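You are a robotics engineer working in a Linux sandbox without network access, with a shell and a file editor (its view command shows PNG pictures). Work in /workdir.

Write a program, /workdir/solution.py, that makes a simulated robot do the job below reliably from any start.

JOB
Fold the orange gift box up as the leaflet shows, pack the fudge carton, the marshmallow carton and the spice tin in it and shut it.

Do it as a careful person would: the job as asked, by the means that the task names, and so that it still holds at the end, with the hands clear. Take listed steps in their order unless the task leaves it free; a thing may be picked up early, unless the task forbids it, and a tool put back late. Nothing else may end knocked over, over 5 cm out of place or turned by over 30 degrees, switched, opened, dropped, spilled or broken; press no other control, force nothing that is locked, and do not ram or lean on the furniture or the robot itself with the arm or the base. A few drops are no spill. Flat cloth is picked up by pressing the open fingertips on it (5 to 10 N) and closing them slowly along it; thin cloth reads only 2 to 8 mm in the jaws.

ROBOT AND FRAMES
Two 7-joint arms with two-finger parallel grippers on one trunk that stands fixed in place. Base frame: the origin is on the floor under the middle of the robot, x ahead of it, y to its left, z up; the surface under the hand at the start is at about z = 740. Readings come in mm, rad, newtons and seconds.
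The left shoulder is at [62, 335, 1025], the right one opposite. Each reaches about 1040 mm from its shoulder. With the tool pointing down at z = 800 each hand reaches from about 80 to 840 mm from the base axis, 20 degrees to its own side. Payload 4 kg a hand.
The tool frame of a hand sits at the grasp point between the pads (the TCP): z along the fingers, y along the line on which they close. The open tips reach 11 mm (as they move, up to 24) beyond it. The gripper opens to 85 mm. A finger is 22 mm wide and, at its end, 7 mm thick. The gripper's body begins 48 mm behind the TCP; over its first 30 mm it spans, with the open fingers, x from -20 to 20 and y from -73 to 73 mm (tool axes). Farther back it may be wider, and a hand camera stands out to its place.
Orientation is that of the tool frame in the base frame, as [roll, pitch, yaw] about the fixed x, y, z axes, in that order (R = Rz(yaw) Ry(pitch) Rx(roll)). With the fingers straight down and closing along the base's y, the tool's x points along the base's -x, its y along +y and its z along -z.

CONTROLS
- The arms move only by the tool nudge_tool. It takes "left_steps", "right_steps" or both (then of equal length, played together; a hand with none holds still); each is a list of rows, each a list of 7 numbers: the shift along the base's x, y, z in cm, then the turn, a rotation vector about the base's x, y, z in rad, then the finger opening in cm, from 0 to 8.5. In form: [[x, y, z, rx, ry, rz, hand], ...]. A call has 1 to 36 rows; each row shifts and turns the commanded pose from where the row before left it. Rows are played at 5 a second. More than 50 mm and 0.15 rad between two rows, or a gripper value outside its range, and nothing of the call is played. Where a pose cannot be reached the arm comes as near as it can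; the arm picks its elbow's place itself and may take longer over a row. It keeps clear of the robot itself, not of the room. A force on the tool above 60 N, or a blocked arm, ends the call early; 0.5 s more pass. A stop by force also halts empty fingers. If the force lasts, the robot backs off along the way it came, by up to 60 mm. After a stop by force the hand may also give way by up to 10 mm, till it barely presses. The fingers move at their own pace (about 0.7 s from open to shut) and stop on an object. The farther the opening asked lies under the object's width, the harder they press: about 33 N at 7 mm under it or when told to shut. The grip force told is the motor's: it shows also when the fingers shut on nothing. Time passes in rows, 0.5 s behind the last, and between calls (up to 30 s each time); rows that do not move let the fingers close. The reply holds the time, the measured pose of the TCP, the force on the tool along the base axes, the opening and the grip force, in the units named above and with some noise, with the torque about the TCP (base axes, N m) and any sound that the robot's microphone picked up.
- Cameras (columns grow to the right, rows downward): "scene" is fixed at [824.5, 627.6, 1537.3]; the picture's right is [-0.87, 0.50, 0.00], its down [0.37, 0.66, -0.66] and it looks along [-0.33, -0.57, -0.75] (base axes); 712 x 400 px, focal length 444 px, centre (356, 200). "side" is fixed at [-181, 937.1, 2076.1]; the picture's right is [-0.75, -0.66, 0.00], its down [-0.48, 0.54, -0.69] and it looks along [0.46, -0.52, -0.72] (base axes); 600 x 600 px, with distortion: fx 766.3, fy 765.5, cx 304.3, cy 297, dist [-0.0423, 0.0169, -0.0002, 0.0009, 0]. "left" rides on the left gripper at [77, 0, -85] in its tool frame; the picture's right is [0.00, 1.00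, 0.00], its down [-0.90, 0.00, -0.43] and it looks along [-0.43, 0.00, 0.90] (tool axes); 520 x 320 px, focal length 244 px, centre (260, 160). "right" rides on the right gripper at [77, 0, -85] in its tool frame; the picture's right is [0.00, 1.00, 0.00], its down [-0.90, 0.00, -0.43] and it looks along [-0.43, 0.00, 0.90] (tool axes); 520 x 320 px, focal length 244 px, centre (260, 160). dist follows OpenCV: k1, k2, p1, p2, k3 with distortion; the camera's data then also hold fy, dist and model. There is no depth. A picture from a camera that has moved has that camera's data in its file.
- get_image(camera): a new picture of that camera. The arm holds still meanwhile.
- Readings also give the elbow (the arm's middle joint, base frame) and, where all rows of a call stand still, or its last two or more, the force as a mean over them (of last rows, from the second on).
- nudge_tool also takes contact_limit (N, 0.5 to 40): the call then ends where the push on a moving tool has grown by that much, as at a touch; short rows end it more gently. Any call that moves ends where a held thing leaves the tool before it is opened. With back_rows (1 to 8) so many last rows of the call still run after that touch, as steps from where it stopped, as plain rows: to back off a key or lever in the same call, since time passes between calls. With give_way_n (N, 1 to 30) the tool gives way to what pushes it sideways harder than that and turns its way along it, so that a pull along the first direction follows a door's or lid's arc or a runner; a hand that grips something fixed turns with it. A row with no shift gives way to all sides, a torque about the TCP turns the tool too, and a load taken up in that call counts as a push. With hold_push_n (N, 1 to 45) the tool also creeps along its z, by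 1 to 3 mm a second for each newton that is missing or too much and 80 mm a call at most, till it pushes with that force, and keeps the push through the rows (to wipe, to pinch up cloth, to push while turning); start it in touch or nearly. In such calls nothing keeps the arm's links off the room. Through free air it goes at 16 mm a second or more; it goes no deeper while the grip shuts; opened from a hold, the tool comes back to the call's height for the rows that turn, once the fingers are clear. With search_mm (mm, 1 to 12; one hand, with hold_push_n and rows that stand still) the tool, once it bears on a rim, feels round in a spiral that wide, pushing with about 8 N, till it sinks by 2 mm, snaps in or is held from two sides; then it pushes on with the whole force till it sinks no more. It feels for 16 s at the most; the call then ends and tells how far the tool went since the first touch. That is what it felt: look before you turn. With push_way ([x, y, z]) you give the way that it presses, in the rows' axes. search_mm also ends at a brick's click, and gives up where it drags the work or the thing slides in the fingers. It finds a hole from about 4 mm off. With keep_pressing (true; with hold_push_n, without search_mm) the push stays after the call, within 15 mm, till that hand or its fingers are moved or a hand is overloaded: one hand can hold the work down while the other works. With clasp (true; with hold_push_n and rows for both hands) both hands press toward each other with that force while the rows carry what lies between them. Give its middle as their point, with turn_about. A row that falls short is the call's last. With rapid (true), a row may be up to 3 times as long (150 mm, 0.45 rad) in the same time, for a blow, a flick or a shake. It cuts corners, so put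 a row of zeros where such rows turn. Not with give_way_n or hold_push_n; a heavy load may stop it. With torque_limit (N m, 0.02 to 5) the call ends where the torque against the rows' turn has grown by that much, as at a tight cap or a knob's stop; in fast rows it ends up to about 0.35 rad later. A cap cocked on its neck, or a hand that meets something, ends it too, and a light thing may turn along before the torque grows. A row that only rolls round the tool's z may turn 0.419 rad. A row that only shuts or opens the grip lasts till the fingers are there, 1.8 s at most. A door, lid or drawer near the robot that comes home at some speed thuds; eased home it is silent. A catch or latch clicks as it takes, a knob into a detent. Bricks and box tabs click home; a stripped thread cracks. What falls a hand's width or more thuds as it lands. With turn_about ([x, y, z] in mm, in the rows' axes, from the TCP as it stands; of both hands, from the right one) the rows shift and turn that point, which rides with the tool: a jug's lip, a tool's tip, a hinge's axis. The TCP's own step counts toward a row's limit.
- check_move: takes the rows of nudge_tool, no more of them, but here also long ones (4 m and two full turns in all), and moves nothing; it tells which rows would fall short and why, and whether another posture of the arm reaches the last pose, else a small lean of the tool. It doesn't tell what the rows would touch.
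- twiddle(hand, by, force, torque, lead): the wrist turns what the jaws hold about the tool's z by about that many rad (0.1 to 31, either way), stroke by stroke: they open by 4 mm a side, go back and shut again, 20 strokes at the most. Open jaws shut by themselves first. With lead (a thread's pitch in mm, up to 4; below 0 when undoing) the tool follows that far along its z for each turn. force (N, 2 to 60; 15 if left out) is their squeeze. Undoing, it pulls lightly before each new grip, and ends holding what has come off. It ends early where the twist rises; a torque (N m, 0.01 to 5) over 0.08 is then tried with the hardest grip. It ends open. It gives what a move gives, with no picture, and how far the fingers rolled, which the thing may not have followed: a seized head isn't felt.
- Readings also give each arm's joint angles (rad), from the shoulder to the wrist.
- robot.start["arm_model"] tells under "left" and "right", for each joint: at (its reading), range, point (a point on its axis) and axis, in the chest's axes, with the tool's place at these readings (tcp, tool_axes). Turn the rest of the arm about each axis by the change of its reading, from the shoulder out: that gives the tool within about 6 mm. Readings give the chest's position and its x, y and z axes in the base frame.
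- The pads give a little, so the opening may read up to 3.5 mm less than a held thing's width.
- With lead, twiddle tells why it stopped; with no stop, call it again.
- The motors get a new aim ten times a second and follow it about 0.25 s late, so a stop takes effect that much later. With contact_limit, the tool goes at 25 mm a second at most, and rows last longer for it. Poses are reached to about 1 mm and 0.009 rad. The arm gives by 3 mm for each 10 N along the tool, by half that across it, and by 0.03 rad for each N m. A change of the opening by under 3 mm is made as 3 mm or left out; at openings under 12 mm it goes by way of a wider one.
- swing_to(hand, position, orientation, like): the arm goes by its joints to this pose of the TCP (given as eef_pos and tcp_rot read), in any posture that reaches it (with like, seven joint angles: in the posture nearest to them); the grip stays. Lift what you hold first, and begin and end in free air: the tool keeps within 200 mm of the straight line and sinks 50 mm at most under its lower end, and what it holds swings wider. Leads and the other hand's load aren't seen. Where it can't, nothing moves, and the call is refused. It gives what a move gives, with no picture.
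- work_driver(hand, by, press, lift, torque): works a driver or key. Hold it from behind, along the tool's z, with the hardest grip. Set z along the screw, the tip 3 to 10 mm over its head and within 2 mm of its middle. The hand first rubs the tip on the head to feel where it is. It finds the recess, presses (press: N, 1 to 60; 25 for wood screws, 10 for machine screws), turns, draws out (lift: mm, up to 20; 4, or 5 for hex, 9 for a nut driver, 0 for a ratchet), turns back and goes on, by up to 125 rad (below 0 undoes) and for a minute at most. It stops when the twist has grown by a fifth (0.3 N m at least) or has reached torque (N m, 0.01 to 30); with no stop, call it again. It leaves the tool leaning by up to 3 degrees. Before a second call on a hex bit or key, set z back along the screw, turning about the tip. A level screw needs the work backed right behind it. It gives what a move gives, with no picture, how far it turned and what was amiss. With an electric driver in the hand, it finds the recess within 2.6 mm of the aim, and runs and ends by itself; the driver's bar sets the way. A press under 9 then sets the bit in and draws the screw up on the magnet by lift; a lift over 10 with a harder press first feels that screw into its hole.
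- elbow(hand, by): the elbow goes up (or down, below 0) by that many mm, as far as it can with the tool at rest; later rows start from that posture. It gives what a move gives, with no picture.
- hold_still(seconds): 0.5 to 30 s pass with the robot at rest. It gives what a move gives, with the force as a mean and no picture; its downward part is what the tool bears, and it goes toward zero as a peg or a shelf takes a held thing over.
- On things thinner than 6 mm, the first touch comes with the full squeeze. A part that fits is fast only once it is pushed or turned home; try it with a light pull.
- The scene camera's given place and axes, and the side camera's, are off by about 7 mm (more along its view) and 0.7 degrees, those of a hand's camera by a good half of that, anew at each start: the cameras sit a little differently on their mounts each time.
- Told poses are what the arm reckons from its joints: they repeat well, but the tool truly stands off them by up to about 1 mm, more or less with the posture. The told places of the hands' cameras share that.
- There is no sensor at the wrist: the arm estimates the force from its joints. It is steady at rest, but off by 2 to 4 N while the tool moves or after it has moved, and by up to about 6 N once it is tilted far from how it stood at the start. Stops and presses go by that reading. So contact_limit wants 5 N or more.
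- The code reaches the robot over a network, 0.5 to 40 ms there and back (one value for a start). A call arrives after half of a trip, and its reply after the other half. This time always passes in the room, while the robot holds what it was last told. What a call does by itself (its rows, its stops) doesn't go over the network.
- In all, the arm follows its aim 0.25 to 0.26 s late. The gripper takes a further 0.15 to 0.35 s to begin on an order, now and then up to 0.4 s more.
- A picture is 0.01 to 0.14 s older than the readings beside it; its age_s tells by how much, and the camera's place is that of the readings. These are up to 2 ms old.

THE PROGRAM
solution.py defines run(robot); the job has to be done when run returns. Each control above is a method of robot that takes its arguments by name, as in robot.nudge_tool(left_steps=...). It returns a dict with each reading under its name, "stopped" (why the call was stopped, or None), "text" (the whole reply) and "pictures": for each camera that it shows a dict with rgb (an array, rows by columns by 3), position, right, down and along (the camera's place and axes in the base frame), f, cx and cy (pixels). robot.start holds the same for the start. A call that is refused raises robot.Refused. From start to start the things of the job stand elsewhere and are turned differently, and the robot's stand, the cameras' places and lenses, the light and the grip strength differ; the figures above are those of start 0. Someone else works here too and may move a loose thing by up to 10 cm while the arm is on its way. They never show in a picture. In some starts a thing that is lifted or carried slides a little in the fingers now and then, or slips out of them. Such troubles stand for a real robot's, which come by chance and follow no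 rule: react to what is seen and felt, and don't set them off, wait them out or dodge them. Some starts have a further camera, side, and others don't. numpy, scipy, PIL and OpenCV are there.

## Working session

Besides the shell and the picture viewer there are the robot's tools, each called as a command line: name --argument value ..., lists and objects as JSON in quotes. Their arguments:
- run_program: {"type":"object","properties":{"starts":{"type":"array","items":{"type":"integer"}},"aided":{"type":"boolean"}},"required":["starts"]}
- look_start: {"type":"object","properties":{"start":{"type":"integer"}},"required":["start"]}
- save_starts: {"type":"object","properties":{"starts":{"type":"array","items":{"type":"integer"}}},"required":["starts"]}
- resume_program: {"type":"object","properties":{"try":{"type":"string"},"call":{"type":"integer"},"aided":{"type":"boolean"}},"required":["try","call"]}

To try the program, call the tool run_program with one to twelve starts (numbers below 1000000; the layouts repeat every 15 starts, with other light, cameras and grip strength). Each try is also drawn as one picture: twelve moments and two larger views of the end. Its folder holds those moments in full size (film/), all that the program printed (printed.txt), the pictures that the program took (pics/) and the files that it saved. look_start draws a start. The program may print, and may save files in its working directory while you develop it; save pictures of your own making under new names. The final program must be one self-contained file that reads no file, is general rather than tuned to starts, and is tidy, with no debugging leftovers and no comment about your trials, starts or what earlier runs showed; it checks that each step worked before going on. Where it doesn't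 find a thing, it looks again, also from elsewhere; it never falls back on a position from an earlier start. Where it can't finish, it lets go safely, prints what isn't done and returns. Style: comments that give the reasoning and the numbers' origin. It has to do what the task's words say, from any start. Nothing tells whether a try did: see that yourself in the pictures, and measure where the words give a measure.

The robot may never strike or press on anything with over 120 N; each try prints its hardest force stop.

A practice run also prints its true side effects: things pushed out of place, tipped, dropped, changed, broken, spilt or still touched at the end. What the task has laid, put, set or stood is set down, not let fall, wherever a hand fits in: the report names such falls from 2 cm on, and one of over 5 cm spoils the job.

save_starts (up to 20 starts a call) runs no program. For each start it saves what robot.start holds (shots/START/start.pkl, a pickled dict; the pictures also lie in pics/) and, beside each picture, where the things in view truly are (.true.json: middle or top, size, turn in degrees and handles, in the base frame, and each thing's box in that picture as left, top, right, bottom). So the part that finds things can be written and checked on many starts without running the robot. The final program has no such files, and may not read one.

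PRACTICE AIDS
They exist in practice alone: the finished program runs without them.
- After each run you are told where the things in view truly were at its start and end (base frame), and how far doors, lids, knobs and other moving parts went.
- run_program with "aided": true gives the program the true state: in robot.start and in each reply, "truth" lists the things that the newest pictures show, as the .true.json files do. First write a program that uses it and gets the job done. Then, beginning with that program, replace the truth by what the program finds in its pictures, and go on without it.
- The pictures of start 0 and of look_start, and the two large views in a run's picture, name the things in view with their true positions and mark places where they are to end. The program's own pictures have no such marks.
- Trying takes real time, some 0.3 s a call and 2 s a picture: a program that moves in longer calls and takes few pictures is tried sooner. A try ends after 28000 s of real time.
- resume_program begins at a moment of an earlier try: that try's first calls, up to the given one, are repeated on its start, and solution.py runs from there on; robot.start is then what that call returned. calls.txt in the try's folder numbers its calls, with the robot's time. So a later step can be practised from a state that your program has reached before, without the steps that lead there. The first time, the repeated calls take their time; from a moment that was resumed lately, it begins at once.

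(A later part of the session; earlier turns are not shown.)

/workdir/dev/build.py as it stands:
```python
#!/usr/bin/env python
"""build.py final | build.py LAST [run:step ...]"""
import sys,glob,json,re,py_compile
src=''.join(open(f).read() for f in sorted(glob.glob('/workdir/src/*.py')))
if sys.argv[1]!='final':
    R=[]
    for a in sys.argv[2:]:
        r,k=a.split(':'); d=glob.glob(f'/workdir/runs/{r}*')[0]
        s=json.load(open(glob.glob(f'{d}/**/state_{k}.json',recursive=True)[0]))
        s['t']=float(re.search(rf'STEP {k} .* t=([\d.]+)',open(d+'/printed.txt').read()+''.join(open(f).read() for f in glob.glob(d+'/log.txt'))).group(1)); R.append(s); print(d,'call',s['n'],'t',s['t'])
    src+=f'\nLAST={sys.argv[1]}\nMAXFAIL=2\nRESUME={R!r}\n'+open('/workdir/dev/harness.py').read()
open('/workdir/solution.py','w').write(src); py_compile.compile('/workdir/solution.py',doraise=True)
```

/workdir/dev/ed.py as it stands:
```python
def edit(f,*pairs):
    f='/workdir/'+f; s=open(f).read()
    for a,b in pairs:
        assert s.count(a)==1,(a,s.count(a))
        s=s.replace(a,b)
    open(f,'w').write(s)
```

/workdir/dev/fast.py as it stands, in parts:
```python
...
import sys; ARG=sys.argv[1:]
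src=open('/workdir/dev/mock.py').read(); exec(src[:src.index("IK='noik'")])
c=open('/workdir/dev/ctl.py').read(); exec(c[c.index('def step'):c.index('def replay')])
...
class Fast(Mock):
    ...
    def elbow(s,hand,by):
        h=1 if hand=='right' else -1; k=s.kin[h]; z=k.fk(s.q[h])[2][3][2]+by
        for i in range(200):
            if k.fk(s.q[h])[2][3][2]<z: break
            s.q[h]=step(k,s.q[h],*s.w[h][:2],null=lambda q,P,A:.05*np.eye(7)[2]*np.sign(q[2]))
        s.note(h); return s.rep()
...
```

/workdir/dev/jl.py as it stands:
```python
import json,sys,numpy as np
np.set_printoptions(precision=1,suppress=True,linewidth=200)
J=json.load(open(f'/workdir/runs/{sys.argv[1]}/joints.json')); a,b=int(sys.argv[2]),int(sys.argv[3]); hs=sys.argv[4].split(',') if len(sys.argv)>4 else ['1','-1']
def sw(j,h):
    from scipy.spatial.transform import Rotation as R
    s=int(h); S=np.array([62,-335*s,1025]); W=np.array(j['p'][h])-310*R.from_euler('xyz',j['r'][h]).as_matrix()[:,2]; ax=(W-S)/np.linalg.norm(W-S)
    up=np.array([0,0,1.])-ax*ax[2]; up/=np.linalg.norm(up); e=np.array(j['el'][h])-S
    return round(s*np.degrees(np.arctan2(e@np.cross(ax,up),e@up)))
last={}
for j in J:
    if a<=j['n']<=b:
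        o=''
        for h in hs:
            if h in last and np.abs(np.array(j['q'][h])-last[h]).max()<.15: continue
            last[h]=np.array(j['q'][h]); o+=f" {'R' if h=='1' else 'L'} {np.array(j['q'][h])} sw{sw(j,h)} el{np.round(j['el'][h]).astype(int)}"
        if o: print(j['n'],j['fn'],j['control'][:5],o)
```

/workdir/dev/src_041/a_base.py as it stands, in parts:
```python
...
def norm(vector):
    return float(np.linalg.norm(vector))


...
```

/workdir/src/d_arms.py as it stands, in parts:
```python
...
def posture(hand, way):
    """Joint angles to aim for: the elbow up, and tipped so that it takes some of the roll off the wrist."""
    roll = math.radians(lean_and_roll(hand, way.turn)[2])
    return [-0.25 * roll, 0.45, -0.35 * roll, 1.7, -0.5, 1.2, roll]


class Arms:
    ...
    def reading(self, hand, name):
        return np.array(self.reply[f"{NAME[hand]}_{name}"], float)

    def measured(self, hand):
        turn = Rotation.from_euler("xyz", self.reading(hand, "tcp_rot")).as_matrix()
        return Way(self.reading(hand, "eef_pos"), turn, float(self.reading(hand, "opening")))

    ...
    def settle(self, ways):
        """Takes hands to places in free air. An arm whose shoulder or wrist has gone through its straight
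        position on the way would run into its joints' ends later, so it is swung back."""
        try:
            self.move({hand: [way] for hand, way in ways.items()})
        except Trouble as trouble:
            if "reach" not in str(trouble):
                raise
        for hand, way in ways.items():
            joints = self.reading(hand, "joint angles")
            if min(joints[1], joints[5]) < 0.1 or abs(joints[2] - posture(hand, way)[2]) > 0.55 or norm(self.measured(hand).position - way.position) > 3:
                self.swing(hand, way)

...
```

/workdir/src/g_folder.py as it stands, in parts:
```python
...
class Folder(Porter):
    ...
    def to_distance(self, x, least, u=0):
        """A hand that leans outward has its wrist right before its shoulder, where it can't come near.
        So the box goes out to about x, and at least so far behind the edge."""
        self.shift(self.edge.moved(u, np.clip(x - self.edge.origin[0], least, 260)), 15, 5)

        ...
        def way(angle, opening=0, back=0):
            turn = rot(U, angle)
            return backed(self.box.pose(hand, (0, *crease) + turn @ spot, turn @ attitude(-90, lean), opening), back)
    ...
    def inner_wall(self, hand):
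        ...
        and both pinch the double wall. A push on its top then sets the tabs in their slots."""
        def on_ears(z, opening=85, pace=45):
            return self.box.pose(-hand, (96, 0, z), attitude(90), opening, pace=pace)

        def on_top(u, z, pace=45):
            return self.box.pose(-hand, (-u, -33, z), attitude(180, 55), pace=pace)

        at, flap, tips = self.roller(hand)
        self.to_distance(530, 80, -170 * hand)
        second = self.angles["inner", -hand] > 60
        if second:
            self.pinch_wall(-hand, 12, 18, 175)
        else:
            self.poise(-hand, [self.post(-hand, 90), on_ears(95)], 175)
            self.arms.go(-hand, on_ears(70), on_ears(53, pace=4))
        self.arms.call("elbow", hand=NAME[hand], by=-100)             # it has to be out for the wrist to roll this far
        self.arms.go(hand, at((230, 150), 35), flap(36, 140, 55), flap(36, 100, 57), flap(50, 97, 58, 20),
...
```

```bash
cd /workdir; cat > /tmp/e.py <<'E'
import sys; sys.path.insert(0,'/workdir/dev'); from ed import edit
edit('src/g_folder.py',('self.to_distance(530, 80, -170 * hand)','self.to_distance(550, 80, -210 * hand)'))
edit('src/d_arms.py',
('''        """Takes hands to places in free air. An arm whose shoulder or wrist has gone through its straight
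        position on the way would run into its joints' ends later, so it is swung back."""''',
'''        """Takes hands to places in free air. An arm whose shoulder or wrist has gone through its straight
        position, or whose elbow has crept outward, would get into trouble later, so it is swung back."""'''),
('''            joints = self.reading(hand, "joint angles")
            if min(joints[1], joints[5]) < 0.1 or abs(joints[2] - posture(hand, way)[2]) > 0.55 or norm(self.measured(hand).position - way.position) > 3:
''','''            joints, elbow = self.reading(hand, "joint angles"), self.reading(hand, "elbow")
            if (min(joints[1], joints[5]) < 0.1 or abs(joints[2] - posture(hand, way)[2]) > 0.55 or abs(elbow[1]) > 490
                    or norm(self.measured(hand).position - way.position) > 3):
'''))
E
python /tmp/e.py; time python dev/fast.py | grep -v "^The"
```

```text
0 t 618 calls 294 13 swings []
1 t 628 calls 303 13 swings ['look/settle:l2.6']
2 t 654 calls 311 15 swings []
3 t 637 calls 303 16 swings []
4 t 607 calls 291 10 swings []
5 t 631 calls 301 14 swings []
6 t 612 calls 300 10 swings []
7 t 643 calls 301 14 swings ['outer_wall/to_edge:l1.4']
8 t 615 calls 300 10 swings []
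9 t 618 calls 294 13 swings []
10 t 644 calls 310 14 swings []
11 t 627 calls 295 14 swings []
12 t 617 calls 295 14 swings []
13 t 629 calls 291 13 swings []
14 t 641 calls 302 15 swings []
('lift_back', 'r') 0:j6flip 1:j6flip 2:j6flip 3:j6flip 4:j6flip 5:j6flip 7:j6flip 9:j6flip 10:j6flip 11:j6flip 12:j6flip 13:j6flip 14:j6flip
('back_wall', 'l') 0:ERR2 7:ERR2 10:ERR2 11:ERR2 13:ERR2 14:ERR2
('inner_wall', 'r') 0:y561 1:y562 2:y562 3:y562 4:y562 5:y562 7:y565 9:y562 10:y562 11:y562 12:y562 13:y562 14:y562
('look/settle', 'l') 1:j6flip
('front_wall', 'l') 1:j6flip 3:j6flip 4:j6flip 5:j6flip 6:j6flip 8:j6flip 12:j6flip
('shut', 'r') 6:j6lim0.12 8:j6lim0.06
('outer_wall/to_edge', 'l') 7:j2flip 10:j2flip 11:j2flip
('outer_wall', 'r') 7:j4lim0.08 10:j4lim0.11
('inner_wall/to_distance', 'l') 7:j2flip 10:j2flip 11:j2flip
('inner_wall', 'l') 7:z918 10:z917 11:z920 13:z927
real	2m49.691s
user	5m10.767s
sys	0m2.302s
```

```bash
cd /workdir; python dev/build.py 17
```

```text
(no output)
```

run_program --starts '[30,31,40,38]' --aided true

```text
start 30: the program ran to its end; ended at 419 s after 197 calls; force stops 1, the hardest at 63 N; side effects: none; picture: runs/042_start30/film.png
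truly, at the start (base frame, mm): orange gift box middle [525.0, 51.0, 741.0], turned -100.0 degrees; fudge carton middle [605.0, 407.0, 755.0], turned 167.0 degrees; orange gift box inside top [529.0, 50.0, 743.0], turned -100.0 degrees; marshmallow carton middle [453.0, 354.0, 756.0], turned -24.0 degrees; spice tin middle [722.0, -229.0, 756.0], turned -171.0 degrees; orange gift box left inner wall middle [559.0, 240.0, 741.0], turned to 0.0 degrees (shut 90.0, open 0.0); orange gift box left wall top middle [553.0, 208.0, 741.0], turned to 0.0 degrees (shut 90.0, open 0.0); orange gift box right front ear middle [415.0, -53.0, 741.0], turned to -0.0 degrees (shut 90.0, open 0.0); orange gift box left front ear middle [459.0, 187.0, 741.0], turned to -0.0 degrees (shut 90.0, open 0.0); orange gift box left outer wall middle [548.0, 177.0, 741.0], turned to 0.0 degrees (shut 90.0, open 0.0); orange gift box front wall middle [436.0, 67.0, 741.0], turned to 0.0 degrees (shut 90.0, open 0.0); orange gift box right outer wall middle [502.0, -74.0, 741.0], turned to 0.0 degrees (shut 90.0, open 0.0); orange gift box right wall top middle [496.0, -106.0, 741.0], turned to 0.0 degrees (shut 90.0, open 0.0); orange gift box right inner wall middle [490.0, -137.0, 741.0], turned to 0.0 degrees (shut 90.0, open 0.0); orange gift box left back ear middle [634.0, 155.0, 741.0], turned to 0.0 degrees (shut 90.0, open 0.0); orange gift box right back ear middle [591.0, -85.0, 741.0], turned to 0.0 degrees (shut 90.0, open 0.0)
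truly, at the end (base frame, mm): orange gift box middle [507.0, -153.0, 741.0], turned -90.0 degrees; fudge carton middle [605.0, 407.0, 755.0], turned 167.0 degrees; orange gift box inside top [511.0, -153.0, 743.0], turned -90.0 degrees; marshmallow carton middle [461.0, 399.0, 756.0], turned -24.0 degrees; spice tin middle [719.0, -400.0, 756.0], turned -171.0 degrees; orange gift box left inner wall middle [506.0, 6.0, 813.0], turned to 1.4 degrees (shut 90.0, open 0.0); orange gift box left front ear middle [460.0, -60.0, 777.0], turned to 92.8 degrees (shut 90.0, open 0.0); orange gift box left wall top middle [506.0, -14.0, 788.0], turned to 1.3 degrees (shut 90.0, open 0.0); orange gift box left outer wall middle [506.0, -35.0, 764.0], turned to 48.9 degrees (shut 90.0, open 0.0); orange gift box left lid wing middle [606.0, -45.0, 855.0], turned to 16.7 degrees (shut 90.0, open 0.0); orange gift box left back ear middle [553.0, -57.0, 777.0], turned to 87.3 degrees (shut 90.0, open 0.0); orange gift box front wall middle [435.0, -153.0, 768.0], turned to 69.1 degrees (shut 90.0, open 0.0); orange gift box lid middle [612.0, -152.0, 851.0], turned to 0.3 degrees (shut 90.0, open 0.0); orange gift box back wall middle [579.0, -153.0, 769.0], turned to 68.2 degrees (shut 90.0, open 0.0); orange gift box tuck flap middle [643.0, -152.0, 930.0], turned to -0.0 degrees (shut 90.0, open 0.0); orange gift box right front ear middle [461.0, -248.0, 777.0], turned to 90.9 degrees (shut 90.0, open 0.0)
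truly, parts that move: orange gift box left inner wall turns from 90 (shut) to 0 (open) degrees: 0 at the start, 0 to 5.2 on the way, 1.4 at the end; orange gift box left wall top turns from 90 (shut) to 0 (open) degrees: 0 at the start, 0 to 6.2 on the way, 1.3 at the end; orange gift box right front ear turns from 90 (shut) to 0 (open) degrees: -0 at the start, -0 to 160.3 on the way, 90.9 at the end; orange gift box left front ear turns from 90 (shut) to 0 (open) degrees: -0 at the start, -0 to 162.8 on the way, 92.8 at the end; orange gift box left outer wall turns from 90 (shut) to 0 (open) degrees: 0 at the start, -0.1 to 93.9 on the way, 48.9 at the end; orange gift box front wall turns from 90 (shut) to 0 (open) degrees: 0 at the start, 0 to 132.1 on the way, 69.1 at the end; orange gift box right outer wall turns from 90 (shut) to 0 (open) degrees: 0 at the start, 0 to 93.6 on the way, 47.6 at the end; orange gift box right wall top turns from 90 (shut) to 0 (open) degrees: 0 at the start, 0 to 6.6 on the way, 1.3 at the end
lock the left inner wall: a pose is out of reach
while letting go: a pose is out of reach
while letting go: a pose is out of reach
STOPPED stopped in row 5 (left hand): the force on the tool passed its limit at 63 N (the readings are from after the stop) (hand on the other arm); the commanded pose is now the measured one

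start 31: the program ran to its end; ended at 435 s after 223 calls; force stops 0; side effects: none; picture: runs/042_start31/film.png
truly, at the start (base frame, mm): orange gift box middle [558.0, -46.0, 741.0], turned -115.0 degrees; fudge carton middle [764.0, 424.0, 755.0], turned -64.0 degrees; orange gift box inside top [561.0, -47.0, 743.0], turned -115.0 degrees; marshmallow carton middle [472.0, 183.0, 756.0], turned 15.0 degrees; spice tin middle [624.0, -372.0, 756.0], turned -35.0 degrees; orange gift box right inner wall middle [478.0, -220.0, 741.0], turned to 0.0 degrees (shut 90.0, open 0.0); orange gift box right wall top middle [491.0, -191.0, 741.0], turned to 0.0 degrees (shut 90.0, open 0.0); orange gift box right outer wall middle [504.0, -161.0, 741.0], turned to 0.0 degrees (shut 90.0, open 0.0); orange gift box right back ear middle [588.0, -194.0, 741.0], turned to 0.0 degrees (shut 90.0, open 0.0); orange gift box right front ear middle [426.0, -119.0, 741.0], turned to -0.0 degrees (shut 90.0, open 0.0); orange gift box left front ear middle [527.0, 103.0, 741.0], turned to -0.0 degrees (shut 90.0, open 0.0); orange gift box right lid wing middle [677.0, -219.0, 741.0], turned to 0.0 degrees (shut 90.0, open 0.0); orange gift box left inner wall middle [637.0, 129.0, 741.0], turned to 0.0 degrees (shut 90.0, open 0.0); orange gift box left wall top middle [624.0, 100.0, 741.0], turned to 0.0 degrees (shut 90.0, open 0.0); orange gift box left outer wall middle [611.0, 70.0, 741.0], turned to 0.0 degrees (shut 90.0, open 0.0); orange gift box back wall middle [640.0, -83.0, 741.0], turned to -0.0 degrees (shut 90.0, open 0.0)
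truly, at the end (base frame, mm): orange gift box middle [516.0, -148.0, 741.0], turned -90.0 degrees; fudge carton middle [728.0, 430.0, 755.0], turned -64.0 degrees; orange gift box inside top [520.0, -148.0, 743.0], turned -90.0 degrees; marshmallow carton middle [470.0, 400.0, 756.0], turned 16.0 degrees; spice tin middle [629.0, -401.0, 756.0], turned -35.0 degrees; orange gift box left front ear middle [470.0, -55.0, 777.0], turned to 93.1 degrees (shut 90.0, open 0.0); orange gift box left inner wall middle [517.0, 11.0, 812.0], turned to 1.4 degrees (shut 90.0, open 0.0); orange gift box left wall top middle [516.0, -9.0, 787.0], turned to 1.3 degrees (shut 90.0, open 0.0); orange gift box left outer wall middle [516.0, -31.0, 763.0], turned to 48.0 degrees (shut 90.0, open 0.0); orange gift box front wall middle [444.0, -148.0, 768.0], turned to 68.7 degrees (shut 90.0, open 0.0); orange gift box left back ear middle [564.0, -51.0, 778.0], turned to 85.5 degrees (shut 90.0, open 0.0); orange gift box left lid wing middle [620.0, -41.0, 853.0], turned to 12.9 degrees (shut 90.0, open 0.0); orange gift box lid middle [624.0, -149.0, 850.0], turned to 0.2 degrees (shut 90.0, open 0.0); orange gift box back wall middle [589.0, -149.0, 768.0], turned to 66.8 degrees (shut 90.0, open 0.0); orange gift box right front ear middle [470.0, -243.0, 777.0], turned to 89.5 degrees (shut 90.0, open 0.0); orange gift box tuck flap middle [657.0, -149.0, 928.0], turned to 0.0 degrees (shut 90.0, open 0.0)
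truly, parts that move: orange gift box right inner wall turns from 90 (shut) to 0 (open) degrees: 0 at the start, 0 to 5.2 on the way, 1.4 at the end; orange gift box right wall top turns from 90 (shut) to 0 (open) degrees: 0 at the start, 0 to 6.2 on the way, 1.3 at the end; orange gift box right outer wall turns from 90 (shut) to 0 (open) degrees: 0 at the start, 0 to 92.7 on the way, 47.1 at the end; orange gift box right back ear turns from 90 (shut) to 0 (open) degrees: 0 at the start, 0 to 156.4 on the way, 89.2 at the end; orange gift box right front ear turns from 90 (shut) to 0 (open) degrees: -0 at the start, -0 to 157.6 on the way, 89.5 at the end; orange gift box left front ear turns from 90 (shut) to 0 (open) degrees: -0 at the start, -0 to 163.4 on the way, 93.1 at the end; orange gift box right lid wing turns from 90 (shut) to 0 (open) degrees: 0 at the start, 0 to 0 on the way, 0 at the end; orange gift box left inner wall turns from 90 (shut) to 0 (open) degrees: 0 at the start, 0 to 5.1 on the way, 1.4 at the end
lock the left inner wall: a pose is out of reach
while letting go: a pose is out of reach
while letting go: a pose is out of reach
STOPPED stopped in row 5 (right hand): the arm was blocked (hand on the other arm); the commanded pose is now the measured one

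start 40: the program ran to its end; ended at 464 s after 227 calls; force stops 0; side effects: none; picture: runs/042_start40/film.png
truly, at the start (base frame, mm): orange gift box middle [528.0, -129.0, 741.0], turned 20.0 degrees; fudge carton middle [555.0, 225.0, 755.0], turned 89.0 degrees; orange gift box inside top [527.0, -125.0, 743.0], turned 20.0 degrees; marshmallow carton middle [700.0, 321.0, 756.0], turned 127.0 degrees; spice tin middle [698.0, -303.0, 756.0], turned 106.0 degrees; orange gift box front wall middle [559.0, -213.0, 741.0], turned to 0.0 degrees (shut 90.0, open 0.0); orange gift box left front ear middle [444.0, -255.0, 741.0], turned to -0.0 degrees (shut 90.0, open 0.0); orange gift box right front ear middle [674.0, -170.0, 741.0], turned to -0.0 degrees (shut 90.0, open 0.0); orange gift box left outer wall middle [408.0, -173.0, 741.0], turned to 0.0 degrees (shut 90.0, open 0.0); orange gift box tuck flap middle [436.0, 120.0, 741.0], turned to -0.0 degrees (shut 90.0, open 0.0); orange gift box left wall top middle [378.0, -184.0, 741.0], turned to 0.0 degrees (shut 90.0, open 0.0); orange gift box right outer wall middle [648.0, -84.0, 741.0], turned to 0.0 degrees (shut 90.0, open 0.0); orange gift box left inner wall middle [348.0, -195.0, 741.0], turned to 0.0 degrees (shut 90.0, open 0.0); orange gift box lid middle [466.0, 40.0, 741.0], turned to -0.0 degrees (shut 90.0, open 0.0); orange gift box right wall top middle [678.0, -73.0, 741.0], turned to 0.0 degrees (shut 90.0, open 0.0); orange gift box back wall middle [497.0, -44.0, 741.0], turned to -0.0 degrees (shut 90.0, open 0.0)
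truly, at the end (base frame, mm): orange gift box middle [517.0, -175.0, 741.0], turned -90.0 degrees; fudge carton middle [550.0, 399.0, 755.0], turned 90.0 degrees; orange gift box inside top [521.0, -175.0, 743.0], turned -90.0 degrees; marshmallow carton middle [671.0, 398.0, 756.0], turned 127.0 degrees; spice tin middle [671.0, -399.0, 756.0], turned 106.0 degrees; orange gift box left front ear middle [469.0, -81.0, 778.0], turned to 91.5 degrees (shut 90.0, open 0.0); orange gift box front wall middle [443.0, -175.0, 768.0], turned to 66.1 degrees (shut 90.0, open 0.0); orange gift box left inner wall middle [516.0, -15.0, 812.0], turned to 1.3 degrees (shut 90.0, open 0.0); orange gift box left wall top middle [516.0, -35.0, 787.0], turned to 1.3 degrees (shut 90.0, open 0.0); orange gift box left outer wall middle [516.0, -57.0, 763.0], turned to 47.7 degrees (shut 90.0, open 0.0); orange gift box right front ear middle [469.0, -270.0, 778.0], turned to 90.3 degrees (shut 90.0, open 0.0); orange gift box left back ear middle [563.0, -78.0, 778.0], turned to 86.4 degrees (shut 90.0, open 0.0); orange gift box left lid wing middle [618.0, -67.0, 854.0], turned to 15.1 degrees (shut 90.0, open 0.0); orange gift box tuck flap middle [656.0, -175.0, 929.0], turned to -0.0 degrees (shut 90.0, open 0.0); orange gift box lid middle [623.0, -175.0, 850.0], turned to 0.0 degrees (shut 90.0, open 0.0); orange gift box back wall middle [589.0, -175.0, 768.0], turned to 67.5 degrees (shut 90.0, open 0.0)
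truly, parts that move: orange gift box front wall turns from 90 (shut) to 0 (open) degrees: 0 at the start, 0 to 134.5 on the way, 66.1 at the end; orange gift box left front ear turns from 90 (shut) to 0 (open) degrees: -0 at the start, -0.8 to 161 on the way, 91.5 at the end; orange gift box right front ear turns from 90 (shut) to 0 (open) degrees: -0 at the start, -0.8 to 158.8 on the way, 90.3 at the end; orange gift box left outer wall turns from 90 (shut) to 0 (open) degrees: 0 at the start, 0 to 94 on the way, 47.7 at the end; orange gift box tuck flap turns from 90 (shut) to 0 (open) degrees: -0 at the start, -0 to -0 on the way, -0 at the end; orange gift box left wall top turns from 90 (shut) to 0 (open) degrees: 0 at the start, 0 to 7.1 on the way, 1.3 at the end; orange gift box right outer wall turns from 90 (shut) to 0 (open) degrees: 0 at the start, 0 to 93.4 on the way, 47.4 at the end; orange gift box left inner wall turns from 90 (shut) to 0 (open) degrees: 0 at the start, 0 to 5.3 on the way, 1.3 at the end
lock the left inner wall: a pose is out of reach
STOPPED stopped in row 4 (right hand): the arm was blocked; the commanded pose is now the measured one

start 38: the program ran to its end; ended at 623 s after 288 calls; force stops 0; side effects: gift box left side is still touched; gift box left inner is still touched; picture: runs/042_start38/film.png
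truly, at the start (base frame, mm): orange gift box middle [605.0, -31.0, 741.0], turned -73.0 degrees; fudge carton middle [649.0, 268.0, 755.0], turned 103.0 degrees; orange gift box inside top [609.0, -30.0, 743.0], turned -73.0 degrees; marshmallow carton middle [875.0, 201.0, 756.0], turned -179.0 degrees; spice tin middle [768.0, -248.0, 756.0], turned 25.0 degrees; orange gift box right front ear middle [555.0, -174.0, 741.0], turned to -0.0 degrees (shut 90.0, open 0.0); orange gift box front wall middle [519.0, -57.0, 741.0], turned to 0.0 degrees (shut 90.0, open 0.0); orange gift box right outer wall middle [642.0, -153.0, 741.0], turned to 0.0 degrees (shut 90.0, open 0.0); orange gift box right wall top middle [651.0, -184.0, 741.0], turned to 0.0 degrees (shut 90.0, open 0.0); orange gift box right inner wall middle [660.0, -215.0, 741.0], turned to 0.0 degrees (shut 90.0, open 0.0); orange gift box right back ear middle [726.0, -123.0, 741.0], turned to 0.0 degrees (shut 90.0, open 0.0); orange gift box left front ear middle [485.0, 61.0, 741.0], turned to -0.0 degrees (shut 90.0, open 0.0); orange gift box back wall middle [692.0, -5.0, 741.0], turned to -0.0 degrees (shut 90.0, open 0.0); orange gift box left inner wall middle [551.0, 153.0, 741.0], turned to 0.0 degrees (shut 90.0, open 0.0); orange gift box left wall top middle [560.0, 122.0, 741.0], turned to 0.0 degrees (shut 90.0, open 0.0); orange gift box left outer wall middle [569.0, 91.0, 741.0], turned to 0.0 degrees (shut 90.0, open 0.0)
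truly, at the end (base frame, mm): orange gift box middle [665.0, 21.0, 984.0], turned -16.0 degrees; fudge carton middle [608.0, 400.0, 755.0], turned 103.0 degrees; orange gift box inside top [666.0, 25.0, 983.0], turned -16.0 degrees; marshmallow carton middle [728.0, 400.0, 756.0], turned -179.0 degrees; spice tin middle [749.0, -401.0, 756.0], turned 25.0 degrees; orange gift box left wall top middle [579.0, 89.0, 1008.0], turned to 59.1 degrees (shut 90.0, open 0.0); orange gift box left inner wall middle [580.0, 69.0, 990.0], turned to 120.4 degrees (shut 90.0, open 0.0); orange gift box left outer wall middle [574.0, 68.0, 986.0], turned to 90.4 degrees (shut 90.0, open 0.0); orange gift box left front ear middle [565.0, 44.0, 1014.0], turned to 90.0 degrees (shut 90.0, open 0.0); orange gift box left back ear middle [590.0, 94.0, 962.0], turned to 90.0 degrees (shut 90.0, open 0.0); orange gift box left lid wing middle [595.0, 183.0, 997.0], turned to 8.2 degrees (shut 90.0, open 0.0); orange gift box front wall middle [645.0, -2.0, 1049.0], turned to 82.5 degrees (shut 90.0, open 0.0); orange gift box back wall middle [688.0, 84.0, 961.0], turned to 82.5 degrees (shut 90.0, open 0.0); orange gift box lid middle [697.0, 154.0, 1015.0], turned to -0.8 degrees (shut 90.0, open 0.0); orange gift box right front ear middle [743.0, -8.0, 1051.0], turned to 90.7 degrees (shut 90.0, open 0.0); orange gift box right back ear middle [769.0, 42.0, 999.0], turned to 88.4 degrees (shut 90.0, open 0.0)
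truly, parts that move: orange gift box right front ear turns from 90 (shut) to 0 (open) degrees: -0 at the start, -0 to 160.9 on the way, 90.7 at the end; orange gift box front wall turns from 90 (shut) to 0 (open) degrees: 0 at the start, 0 to 128.4 on the way, 82.5 at the end; orange gift box right outer wall turns from 90 (shut) to 0 (open) degrees: 0 at the start, 0 to 94 on the way, 45.2 at the end; orange gift box right wall top turns from 90 (shut) to 0 (open) degrees: 0 at the start, 0 to 6.6 on the way, 1 at the end; orange gift box right inner wall turns from 90 (shut) to 0 (open) degrees: 0 at the start, 0 to 5.2 on the way, 1.1 at the end; orange gift box right back ear turns from 90 (shut) to 0 (open) degrees: 0 at the start, -0.1 to 155.8 on the way, 88.4 at the end; orange gift box left front ear turns from 90 (shut) to 0 (open) degrees: -0 at the start, -0 to 164.2 on the way, 90 at the end; orange gift box back wall turns from 90 (shut) to 0 (open) degrees: -0 at the start, -0.7 to 134.2 on the way, 82.5 at the end
move the things to be packed aside: the fudge carton is not squarely between the fingers
move the things to be packed aside: not done yet
lock the left inner wall: not done yet
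STOPPED the box was not recognised
```

```bash
cd /workdir; cut -c1-330 runs/042_start30/log.txt | tail -42; python dev/jl.py 042_start30 150 200
```

```text
  #37 look q0.98 at [ 525.8   50.8 -100.2] err[ 0.8 -0.2 -0.2]
  #44 look q0.98 at [427.9   4.3 -91. ] err[ 0.9  0.3 -0. ]
  #47 look q0.97 at [427.6   4.3 -91.2] err[ 0.6  0.3 -0.2]
  #56 look q0.99 at [428.9   4.4 -91.4] err[0.9 0.4 0.6] fr76/76
STEP 2 lift the back wall #56 t=132.80 real=210
  #59 look q0.99 at [429.1   4.5 -91.4] err[1.1 0.5 0.6] fr76/76
  #67 look q0.99 at [362.1  -0.4 -90. ] err[ 1.1 -0.4  0. ] fr76
  #70 look q1.00 at [362.1  -0.7 -89.9] err[ 1.1 -0.7  0.1] fr77/76
  #78 lift_back:1136 TEXT ['stopped in row 5 (right hand): the held thing left the tool; the commanded pose is now the measured one']
  #82 look q0.95 at [359.8  -1.7 -91.8] err[ 0.8 -0.7  0.2] fr76 ba40 Lw5/11
STEP 3 raise the back wall #82 t=174.80 real=284
  #85 look q0.98 at [359.9  -1.  -91.9] err[0.9 0.  0.1] fr76/75 ba40/38 Lw5
  #93 look q0.94 at [500.4 -80.6 -89.8] err[0.4 0.4 0.2] fr77 ba37 Lw7/11
  #97 look q0.99 at [500.5 -81.3 -89.7] err[ 0.5 -0.3  0.3] fr77/76 ba38/37 Lw9
  #110 look q0.95 at [501.1 -81.8 -88.9] err[0.1 0.2 0.1] fr76 ba74 Lw10/11
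STEP 4 fold in the right ears #110 t=226.80 real=381
  #113 look q0.98 at [501.5 -81.4 -89.1] err[ 0.5  0.6 -0.1] fr76/75 ba74/73 Lw8/11
  #121 look q0.97 at [470.5  -0.5 -90.1] err[ 0.5  0.5 -0.1] fr76 ba70 Lw10/11
  #124 look q0.97 at [470.9  -0.6 -90.3] err[ 0.9  0.4 -0.3] fr77/76 ba70/69 Lw9/11
  #136 look q0.98 at [470.3  -0.7 -90.2] err[ 0.3  0.3 -0.2] fr69 ba66 Rfe91/91 Rbe88/91 Lw10/11
STEP 5 fold in the left ears #136 t=286.70 real=490
  #140 look q0.99 at [470.9  -1.2 -90. ] err[ 0.9 -0.2 -0. ] fr69/68 ba66/65 Rfe89/91 Rbe89/91 Lw11/11
  #152 look q0.96 at [473.5  -1.5 -91.9] err[0.5 0.5 0.1] fr69 ba70 Rfe89/91 Rbe89/91 Lfe95/93 Lbe90/87 Lw16/17
STEP 6 raise the left outer wall #152 t=321.40 real=556
  #155 look q0.99 at [473.9  -0.7 -92.1] err[ 0.9  1.3 -0.1] fr69/68 ba70/69 Rfe90/91 Rbe89/91 Lfe97/93 Lbe91/87 Lw14
  #163 look q0.97 at [360.4  39.2 -89.8] err[1.4 0.2 0.2] fr69 ba69 Rfe90/91 Rbe89/91 Lfe98/93 Lbe92/87 Lw16/17
  #166 look q0.98 at [360.9  37.5 -89.5] err[ 1.9 -1.5  0.5] fr69/69 ba69/69 Rfe89/91 Rbe91/91 Lfe98/93 Lbe92/87 Lw16
  #175 look q0.98 at [360.5  39.1 -89.7] err[1.5 0.1 0.3] fr70 ba70 Rfe87/91 Rbe88/91 Lfe98/93 Lbe94/87 Lw16/17 Lo52/49
STEP 7 raise the right outer wall #175 t=373.10 real=641
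  #178 look q0.97 at [360.7  39.8 -90. ] err[ 1.7  0.8 -0. ] fr69/69 ba68/69 Rfe87/91 Rbe88/91 Lfe96/93 Lbe94/87 Lw16/17 Lo52/49
  #186 look q0.98 at [360.1  38.7 -89.9] err[ 0.1 -0.3  0.1] fr70 ba69 Rfe86 Rbe88/91 Ro51/48 Lfe97 Lbe94/87 Lw17/17 Lo50
STEP 8 lock the left inner wall #186 t=393.80 real=681
  #189 look q0.96 at [361.4  39.4 -89.8] err[1.4 0.4 0.2] fr69/69 ba69/69 Rfe86/91 Rbe88/91 Ro51/48 Lfe97/93 Lbe93 Lw15 Lo54/49
  #192 shift:1049 TEXT ['left hand out of reach, approached as far as the arm can: row 17 (row 17: the arm would meet the other arm; short by 13.0 mm and 0.0 rad)']
lock the left inner wall: a pose is out of reach
  #195 try_to:1375 TEXT ['left hand out of reach, approached as far as the arm can: row 1 (row 1: the arm would meet the other arm; short by 25.0 mm and 0.0 rad)']
while letting go: a pose is out of reach
  #196 try_to:1375 TEXT ['left hand out of reach, approached as far as the arm can: row 1 (row 1: the arm would meet the other arm; short by 42.0 mm and 0.0 rad)']
while letting go: a pose is out of reach
  #197 settle:585 TEXT ['stopped in row 5 (left hand): the force on the tool passed its limit at 63 N (the readings are from after the stop) (hand on the other arm); the commanded pose is now the measured one']
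  #197 force {1: 26, -1: 40}
STOPPED stopped in row 5 (left hand): the force on the tool passed its limit at 63 N (the readings are from after the stop) (hand on the other arm); the commanded pose is now the measured one
150 settle nudge  R [ 0.1  0.3  0.3  1.8 -0.7  1.2 -1.1] sw-5 el[ 203 -318 1420] L [ 0.3  0.4  0.5  1.8 -0.8  1.3 -1.9] sw-10 el[ 208  294 1417]
153 shift nudge  L [1.  0.5 0.  2.  0.6 0.5 0. ] sw0 el[ 170  161 1394]
154 settle nudge  R [-0.3  0.4 -0.3  1.8 -0.6  1.1  1.9] sw7 el[ 201 -376 1419]
156 shift nudge  L [ 1.   0.6  0.1  2.   0.7  0.3 -0. ] sw-3 el[ 190  119 1365]
158 shift nudge  L [ 1.5  0.6  0.3  2.3  0.8  0.2 -0.4] sw-9 el[  90  110 1383]
160 shift nudge  L [ 1.4  0.3  0.1  2.2  0.6  0.6 -0.2] sw-1 el[  84  213 1428]
161 settle nudge  R [-0.2  0.3 -0.3  1.9 -0.6  1.   1.9] sw6 el[ 159 -359 1433] L [-0.3  0.2 -0.1  1.9 -0.6  1.2  2. ] sw2 el[ 157  363 1433]
164 poise nudge  R [ 0.7  0.5  0.   2.  -0.5  0.5 -1.9] sw-1 el[ 215 -195 1392] L [ 0.1  0.2  0.4  1.9 -0.7  1.3 -1.9] sw-6 el[ 166  324 1432]
167 hold_floor nudge  R [ 0.7  0.7 -0.1  2.  -0.6  0.3 -1.8] sw3 el[ 273 -173 1352]
168 outer_wall nudge  L [-0.1  0.9  0.2  2.2 -1.2  1.3 -1.8] sw-11 el[ 395  373 1275]
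170 outer_wall nudge  L [ 0.1  0.5  0.6  2.  -0.7  1.3 -2.3] sw-15 el[ 268  324 1391]
171 lift_off nudge  R [ 0.8  0.5  0.1  2.  -0.4  0.6 -1.9] sw-2 el[ 198 -202 1401]
172 settle nudge  R [ 0.1  0.2  0.1  1.9 -0.7  1.1 -1.2] sw-1 el[ 156 -326 1434] L [ 0.1  0.3  0.4  1.9 -0.7  1.3 -1.9] sw-6 el[ 167  322 1432]
173 settle swing  R [ 0.3  0.2  0.3  1.9 -0.8  1.1 -1.1] sw-5 el[ 158 -309 1433]
176 poise nudge  R [ 0.3  0.2  0.4  1.9 -0.8  1.2 -2. ] sw-6 el[ 160 -300 1432] L [ 0.6  0.4  0.1  2.1 -0.6  0.5 -1.6] sw-2 el[ 207  231 1407]
179 hold_floor nudge  L [ 0.5  0.6 -0.1  2.2 -0.7  0.3 -1.4] sw4 el[ 283  219 1364]
180 outer_wall nudge  R [ 0.1  0.9  0.2  2.2 -1.4  1.3 -1.8] sw-9 el[ 395 -304 1278]
182 outer_wall nudge  R [ 0.3  0.5  0.6  2.1 -0.8  1.3 -2.4] sw-14 el[ 255 -285 1395]
183 lift_off nudge  L [ 0.7  0.4  0.2  2.1 -0.5  0.6 -1.7] sw-4 el[ 186  235 1415]
184 settle nudge  R [ 0.4  0.2  0.4  1.9 -0.8  1.2 -2. ] sw-6 el[ 157 -300 1433] L [ 0.   0.2  0.3  1.9 -0.7  1.2 -1. ] sw-4 el[ 163  332 1433]
187 shift nudge  L [ 1.   0.4 -0.3  2.2  0.9  0.6 -0.5] sw8 el[ 153  192 1411]
188 settle nudge  R [-0.   0.2 -0.1  1.9 -0.7  1.1  1.9] sw1 el[ 158 -338 1434]
190 shift nudge  L [ 1.1  0.5 -0.1  2.3  1.2  0.4 -0.7] sw5 el[ 165  138 1384]
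192 shift nudge  L [ 0.9  0.9 -0.3  1.4  0.8  0.8 -0.1] sw16 el[ 270   80 1291]
197 settle nudge  R [-0.   0.2 -0.1  1.9 -0.9  1.1  1.9] sw2 el[ 160 -340 1433] L [ 0.5  0.5 -0.5  1.8  0.7  0.7  0.2] sw16 el[ 251  241 1389]
```

```bash
cd /workdir; cut -c1-330 runs/042_start38/log.txt | grep -v " look q.* err\[[^]]*\]$" | head -100
```

```text
edge 488.0 -90.0 [array([-0.9,  5. , -2.5,  0.1,  0.1,  0.3]), array([ 2.3, -0.5, -1.3, -0.4, -0.1,  0.1])]
STEP 0 move the things to be packed aside #11 t=14.10 real=45
  #11 fudge [0.88, 0.88, 0.82] [649.1 267.9 -77.4] 42 [ 0.1 -0.1 -0.4]
  #11 marsh [0.77] [874.7 199.8   0. ] 42 [-0.3 -1.2 -1. ]
  #11 spice [0.78] [ 767.8 -249.4    0. ] 49 [ -0.2  -1.4 -25. ]
  #13 fudge [0.81, 0.81, 0.81] [648.7 268.3 -77.7] 42 [-0.3  0.3 -0.7]
  #13 marsh [0.21] no
move the things to be packed aside: the fudge carton is not squarely between the fingers
move the things to be packed aside: not done yet
  #25 fudge [0.57, 0.47, 0.42] no
  #29 fudge [0.88, 0.88, 0.72] [613.9 342.7 -77.4] 42 [-1.1 -1.3 -0.4]
  #29 marsh [0.22] no
  #31 fudge [0.8, 0.8, 0.64] [614.3 343.3 -77.1] 42 [-0.7 -0.7 -0.1]
  #37 set_down:822 TEXT ["stopped in row 8 (left hand): the force on the tool changed by as much as was asked; the commanded pose now lies on the row's line, as far along as the tool got"]
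  #41 fudge [0.31, 0.27, 0.25] no
  #41 marsh [0.8, 0.8] [875.8 200.2   0.6] 42 [ 0.8 -0.8 -0.4]
  #47 set_down:822 TEXT ["stopped in row 8 (left hand): the force on the tool changed by as much as was asked; the commanded pose now lies on the row's line, as far along as the tool got"]
  #51 fudge [0.37, 0.32, 0.3] no
  #51 spice [0.83, 0.83] [ 768.2 -248.     0. ] 49 [  0.2  -0.  -25. ]
STEP 1 raise the front wall #62 t=141.10 real=237
  #84 look q0.98 at [580.7  -0.2 -89.3] err[-0.3 -1.2 -0.3] fr73/73
STEP 2 lift the back wall #84 t=179.70 real=308
  #87 look q0.99 at [580.5  -1.1 -89.3] err[-0.5 -2.1 -0.3] fr73/73
  #95 look q0.98 at [507.9   1.4 -89.8] err[-0.1 -0.6  0.2] fr73/73
  #98 look q0.99 at [507.6   1.8 -89.9] err[-0.4 -0.2  0.1] fr73/73
  #106 lift_back:1136 TEXT ['stopped in row 5 (right hand): the held thing left the tool; the commanded pose is now the measured one']
  #110 look q0.97 at [504.2   0.5 -92.1] err[-0.8 -0.5 -0.1] fr73 ba39 Lw3/11
STEP 3 raise the back wall #110 t=222.30 real=382
  #113 look q0.98 at [504.4   0.4 -91.9] err[-0.6 -0.6  0.1] fr73/73 ba39/38
  #121 look q0.98 at [507.5 -79.8 -90. ] err[-0.5 -0.8 -0. ] fr73 ba38 Lw5/11
  #124 look q0.97 at [508.2 -80.2 -90. ] err[ 0.2 -1.2 -0. ] fr73/73 ba38/37 Lw9
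  #137 look q0.98 at [510.1 -81.1 -89.1] err[ 0.1 -1.1 -0.1] fr73 ba74 Lw10/11
STEP 4 fold in the right ears #137 t=273.70 real=480
  #140 look q0.97 at [509.  -80.6 -89.2] err[-1.  -0.6 -0.2] fr73/72 ba74/73 Lw10/11
  #148 look q0.97 at [509.1  -1.1 -90.3] err[-0.9 -1.1 -0.3] fr73 ba72 Lw9/11
  #151 look q0.98 at [509.8  -2.2 -90.3] err[-0.2 -2.2 -0.3] fr74/73 ba72/70 Lw9/11
  #163 look q0.96 at [510.8  -2.1 -90.1] err[-0.2 -1.1 -0.1] fr66 ba65 Rfe89/92 Rbe89/89 Lw9/11
STEP 5 fold in the left ears #163 t=332.90 real=582
  #167 look q0.98 at [511.1  -0.7 -90. ] err[0.1 0.3 0. ] fr66/66 ba65/64 Rfe87/92 Rbe88/89 Lw10/11
  #179 look q0.98 at [515.5  -1.7 -93.3] err[-0.5 -0.7 -0.3] fr66 ba72 Rfe86/92 Rbe90/89 Lfe92/93 Lbe91/85 Lw10/11
STEP 6 raise the left outer wall #179 t=368.90 real=650
  #182 look q0.98 at [515.2  -1.4 -93.5] err[-0.8 -0.4 -0.5] fr66/65 ba71/72 Rfe86/92 Rbe89/89 Lfe96/93 Lbe92/85 Lw9
  #190 look q0.98 at [508.   39.7 -90. ] err[-1.  -0.3  0. ] fr67 ba70 Rfe89/91 Rbe91/89 Lfe98/93 Lbe90/85 Lw10/11
  #194 look q0.97 at [508.2  40.6 -90. ] err[-0.8  0.6  0. ] fr68/66 ba71/71 Rfe88/91 Rbe90/89 Lfe98/93 Lbe91/85 Lw10
  #202 look q0.97 at [510.   40.1 -90.1] err[ 0.  -0.9 -0.1] fr67 ba71 Rfe89/91 Rbe90/89 Lfe95/93 Lbe92/85 Lw10/11 Lo49/48
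STEP 7 raise the right outer wall #202 t=421.40 real=721
  #205 look q0.97 at [510.1  39.4 -90.3] err[ 0.1 -1.6 -0.3] fr68/66 ba71/71 Rfe89/91 Rbe90/89 Lfe96/93 Lbe90/85 Lw10/11 Lo49/48
  #213 look q0.99 at [510.5  40.  -90.2] err[-0.5 -1.  -0.2] fr68 ba70 Rfe88/92 Rbe91/89 Ro51 Lfe97/93 Lbe89/85 Lw10/11 Lo49
STEP 8 lock the left inner wall #213 t=441.70 real=750
  #216 look q0.98 at [510.9  40.6 -90.1] err[-0.1 -0.4 -0.1] fr67/66 ba70/71 Rfe88/92 Rbe90/89 Ro51/48 Lfe98/93 Lbe92/85 Lw9 Lo53/48
  #224 look q0.96 at [ 568.  -209.9  -89.7] err[-0.  -0.9  0.3] fr68 ba68/68 Rfe92/91 Rbe90/89 Ro51/48 Lfe96 Lbe91 Lw10/11 Lo49
  #227 look q1.00 at [ 567.1 -210.1  -89.8] err[-0.9 -1.1  0.2] fr68/68 ba68/68 Rfe92/91 Rbe90/89 Ro51/48 Lfe96/93 Lbe91 Lw10 Lo48
  #231 inner_wall:1245 TEXT ['stopped in row 6 (right hand): the held thing left the tool; the commanded pose is now the measured one']
  #233 force {1: 4, -1: 39}
  #234 force {1: 2, -1: 35}
  #235 force {1: 2, -1: 33}
  #236 force {1: 1, -1: 34}
  #237 force {1: 1, -1: 34}
  #237 look q0.78 at [ 579.7 -219.5  -90.5] err[-8.3 -1.5  0.5] fr90/79 ba72/79 Rfe92 Rbe89 Ro55 Lfe95/90 Lbe91/90 Lw3/8 Lo90/89 Lt89/42 Li88/111
  #240 force {1: 41, -1: 2}
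  #247 look q0.95 at [ 590.2 -207.1  -91.4] err[-1.8 -1.1 -0.4] fr76/74 ba71/73 Rfe92/91 Rbe90/89 Ro49/45 Lfe95 Lbe91 Lw7/8 Lo50 Lt46 Li59
lock the left inner wall: not done yet
  #250 look q0.98 at [ 591.1 -205.7  -91.1] err[-0.9  0.3 -0.1] fr74/74 ba72 Rfe91/91 Rbe88/89 Ro48/45 Lfe95/84 Lbe92 Lw8 Lo52/50 Lt44/35 Li58/70
  #258 look q0.96 at [ 568.2 -210.4  -89.8] err[ 0.2 -0.4  0.2] fr74/74 ba71/72 Rfe91/91 Rbe88/89 Ro48/45 Lfe94 Lbe91 Lw7/8 Lo51 Lt45 Li58
  #261 look q1.00 at [ 567.3 -210.9  -90. ] err[-0.7 -0.9  0. ] fr74/74 ba71/72 Rfe91/91 Rbe88/89 Ro48/45 Lfe94 Lbe91 Lw7 Lo51 Lt44 Li57/70
  #267 inner_wall:1253 TEXT ['stopped in row 3 (right hand): the held thing left the tool; the commanded pose is now the measured one']
  #271 look q0.83 at [ 578.2 -221.   -90.9] err[ 4.2  1.  -0.9] fr81/83 ba82/83 Rfe91 Rbe88 Ro48 Lfe94/90 Lbe91/90 Lw7/8 Lo90/90 Lt90/60 Li88/120
  #281 look q0.03 at [711.  -33.5 -69.8] err[ 46.  -54.5 -53.8] TILT45 fl13 fr35/82 ba99/82 Rfe77/91 Rbe92/88 Ro57 Lfe114/90 Lbe93/90 Lw7/8 Lo133/90 Lt92/58 Li87/121
  #284 look q0.00 at [ 789.5 -226.4  -94.6] err[ 203.5 -358.4  175.4] TILT36 fr80/82 ba82/82 Rfe91/91 Rbe88/88 Ro41 Lfe94/90 Lbe91/90 Lw7/8 Lo90/90 Lt91/59 Li87/121
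  #288 look q0.02 at [731.7 -34.5 -85.3] err[ 66.7 -55.5 -69.3] TILT45 fr58/82 ba92/82 Rfe86/91 Rbe88/88 Ro66 Lfe101/90 Lbe91/90 Lw7/8 Lo91/90 Lt114/59 Li98/120
STOPPED the box was not recognised
```

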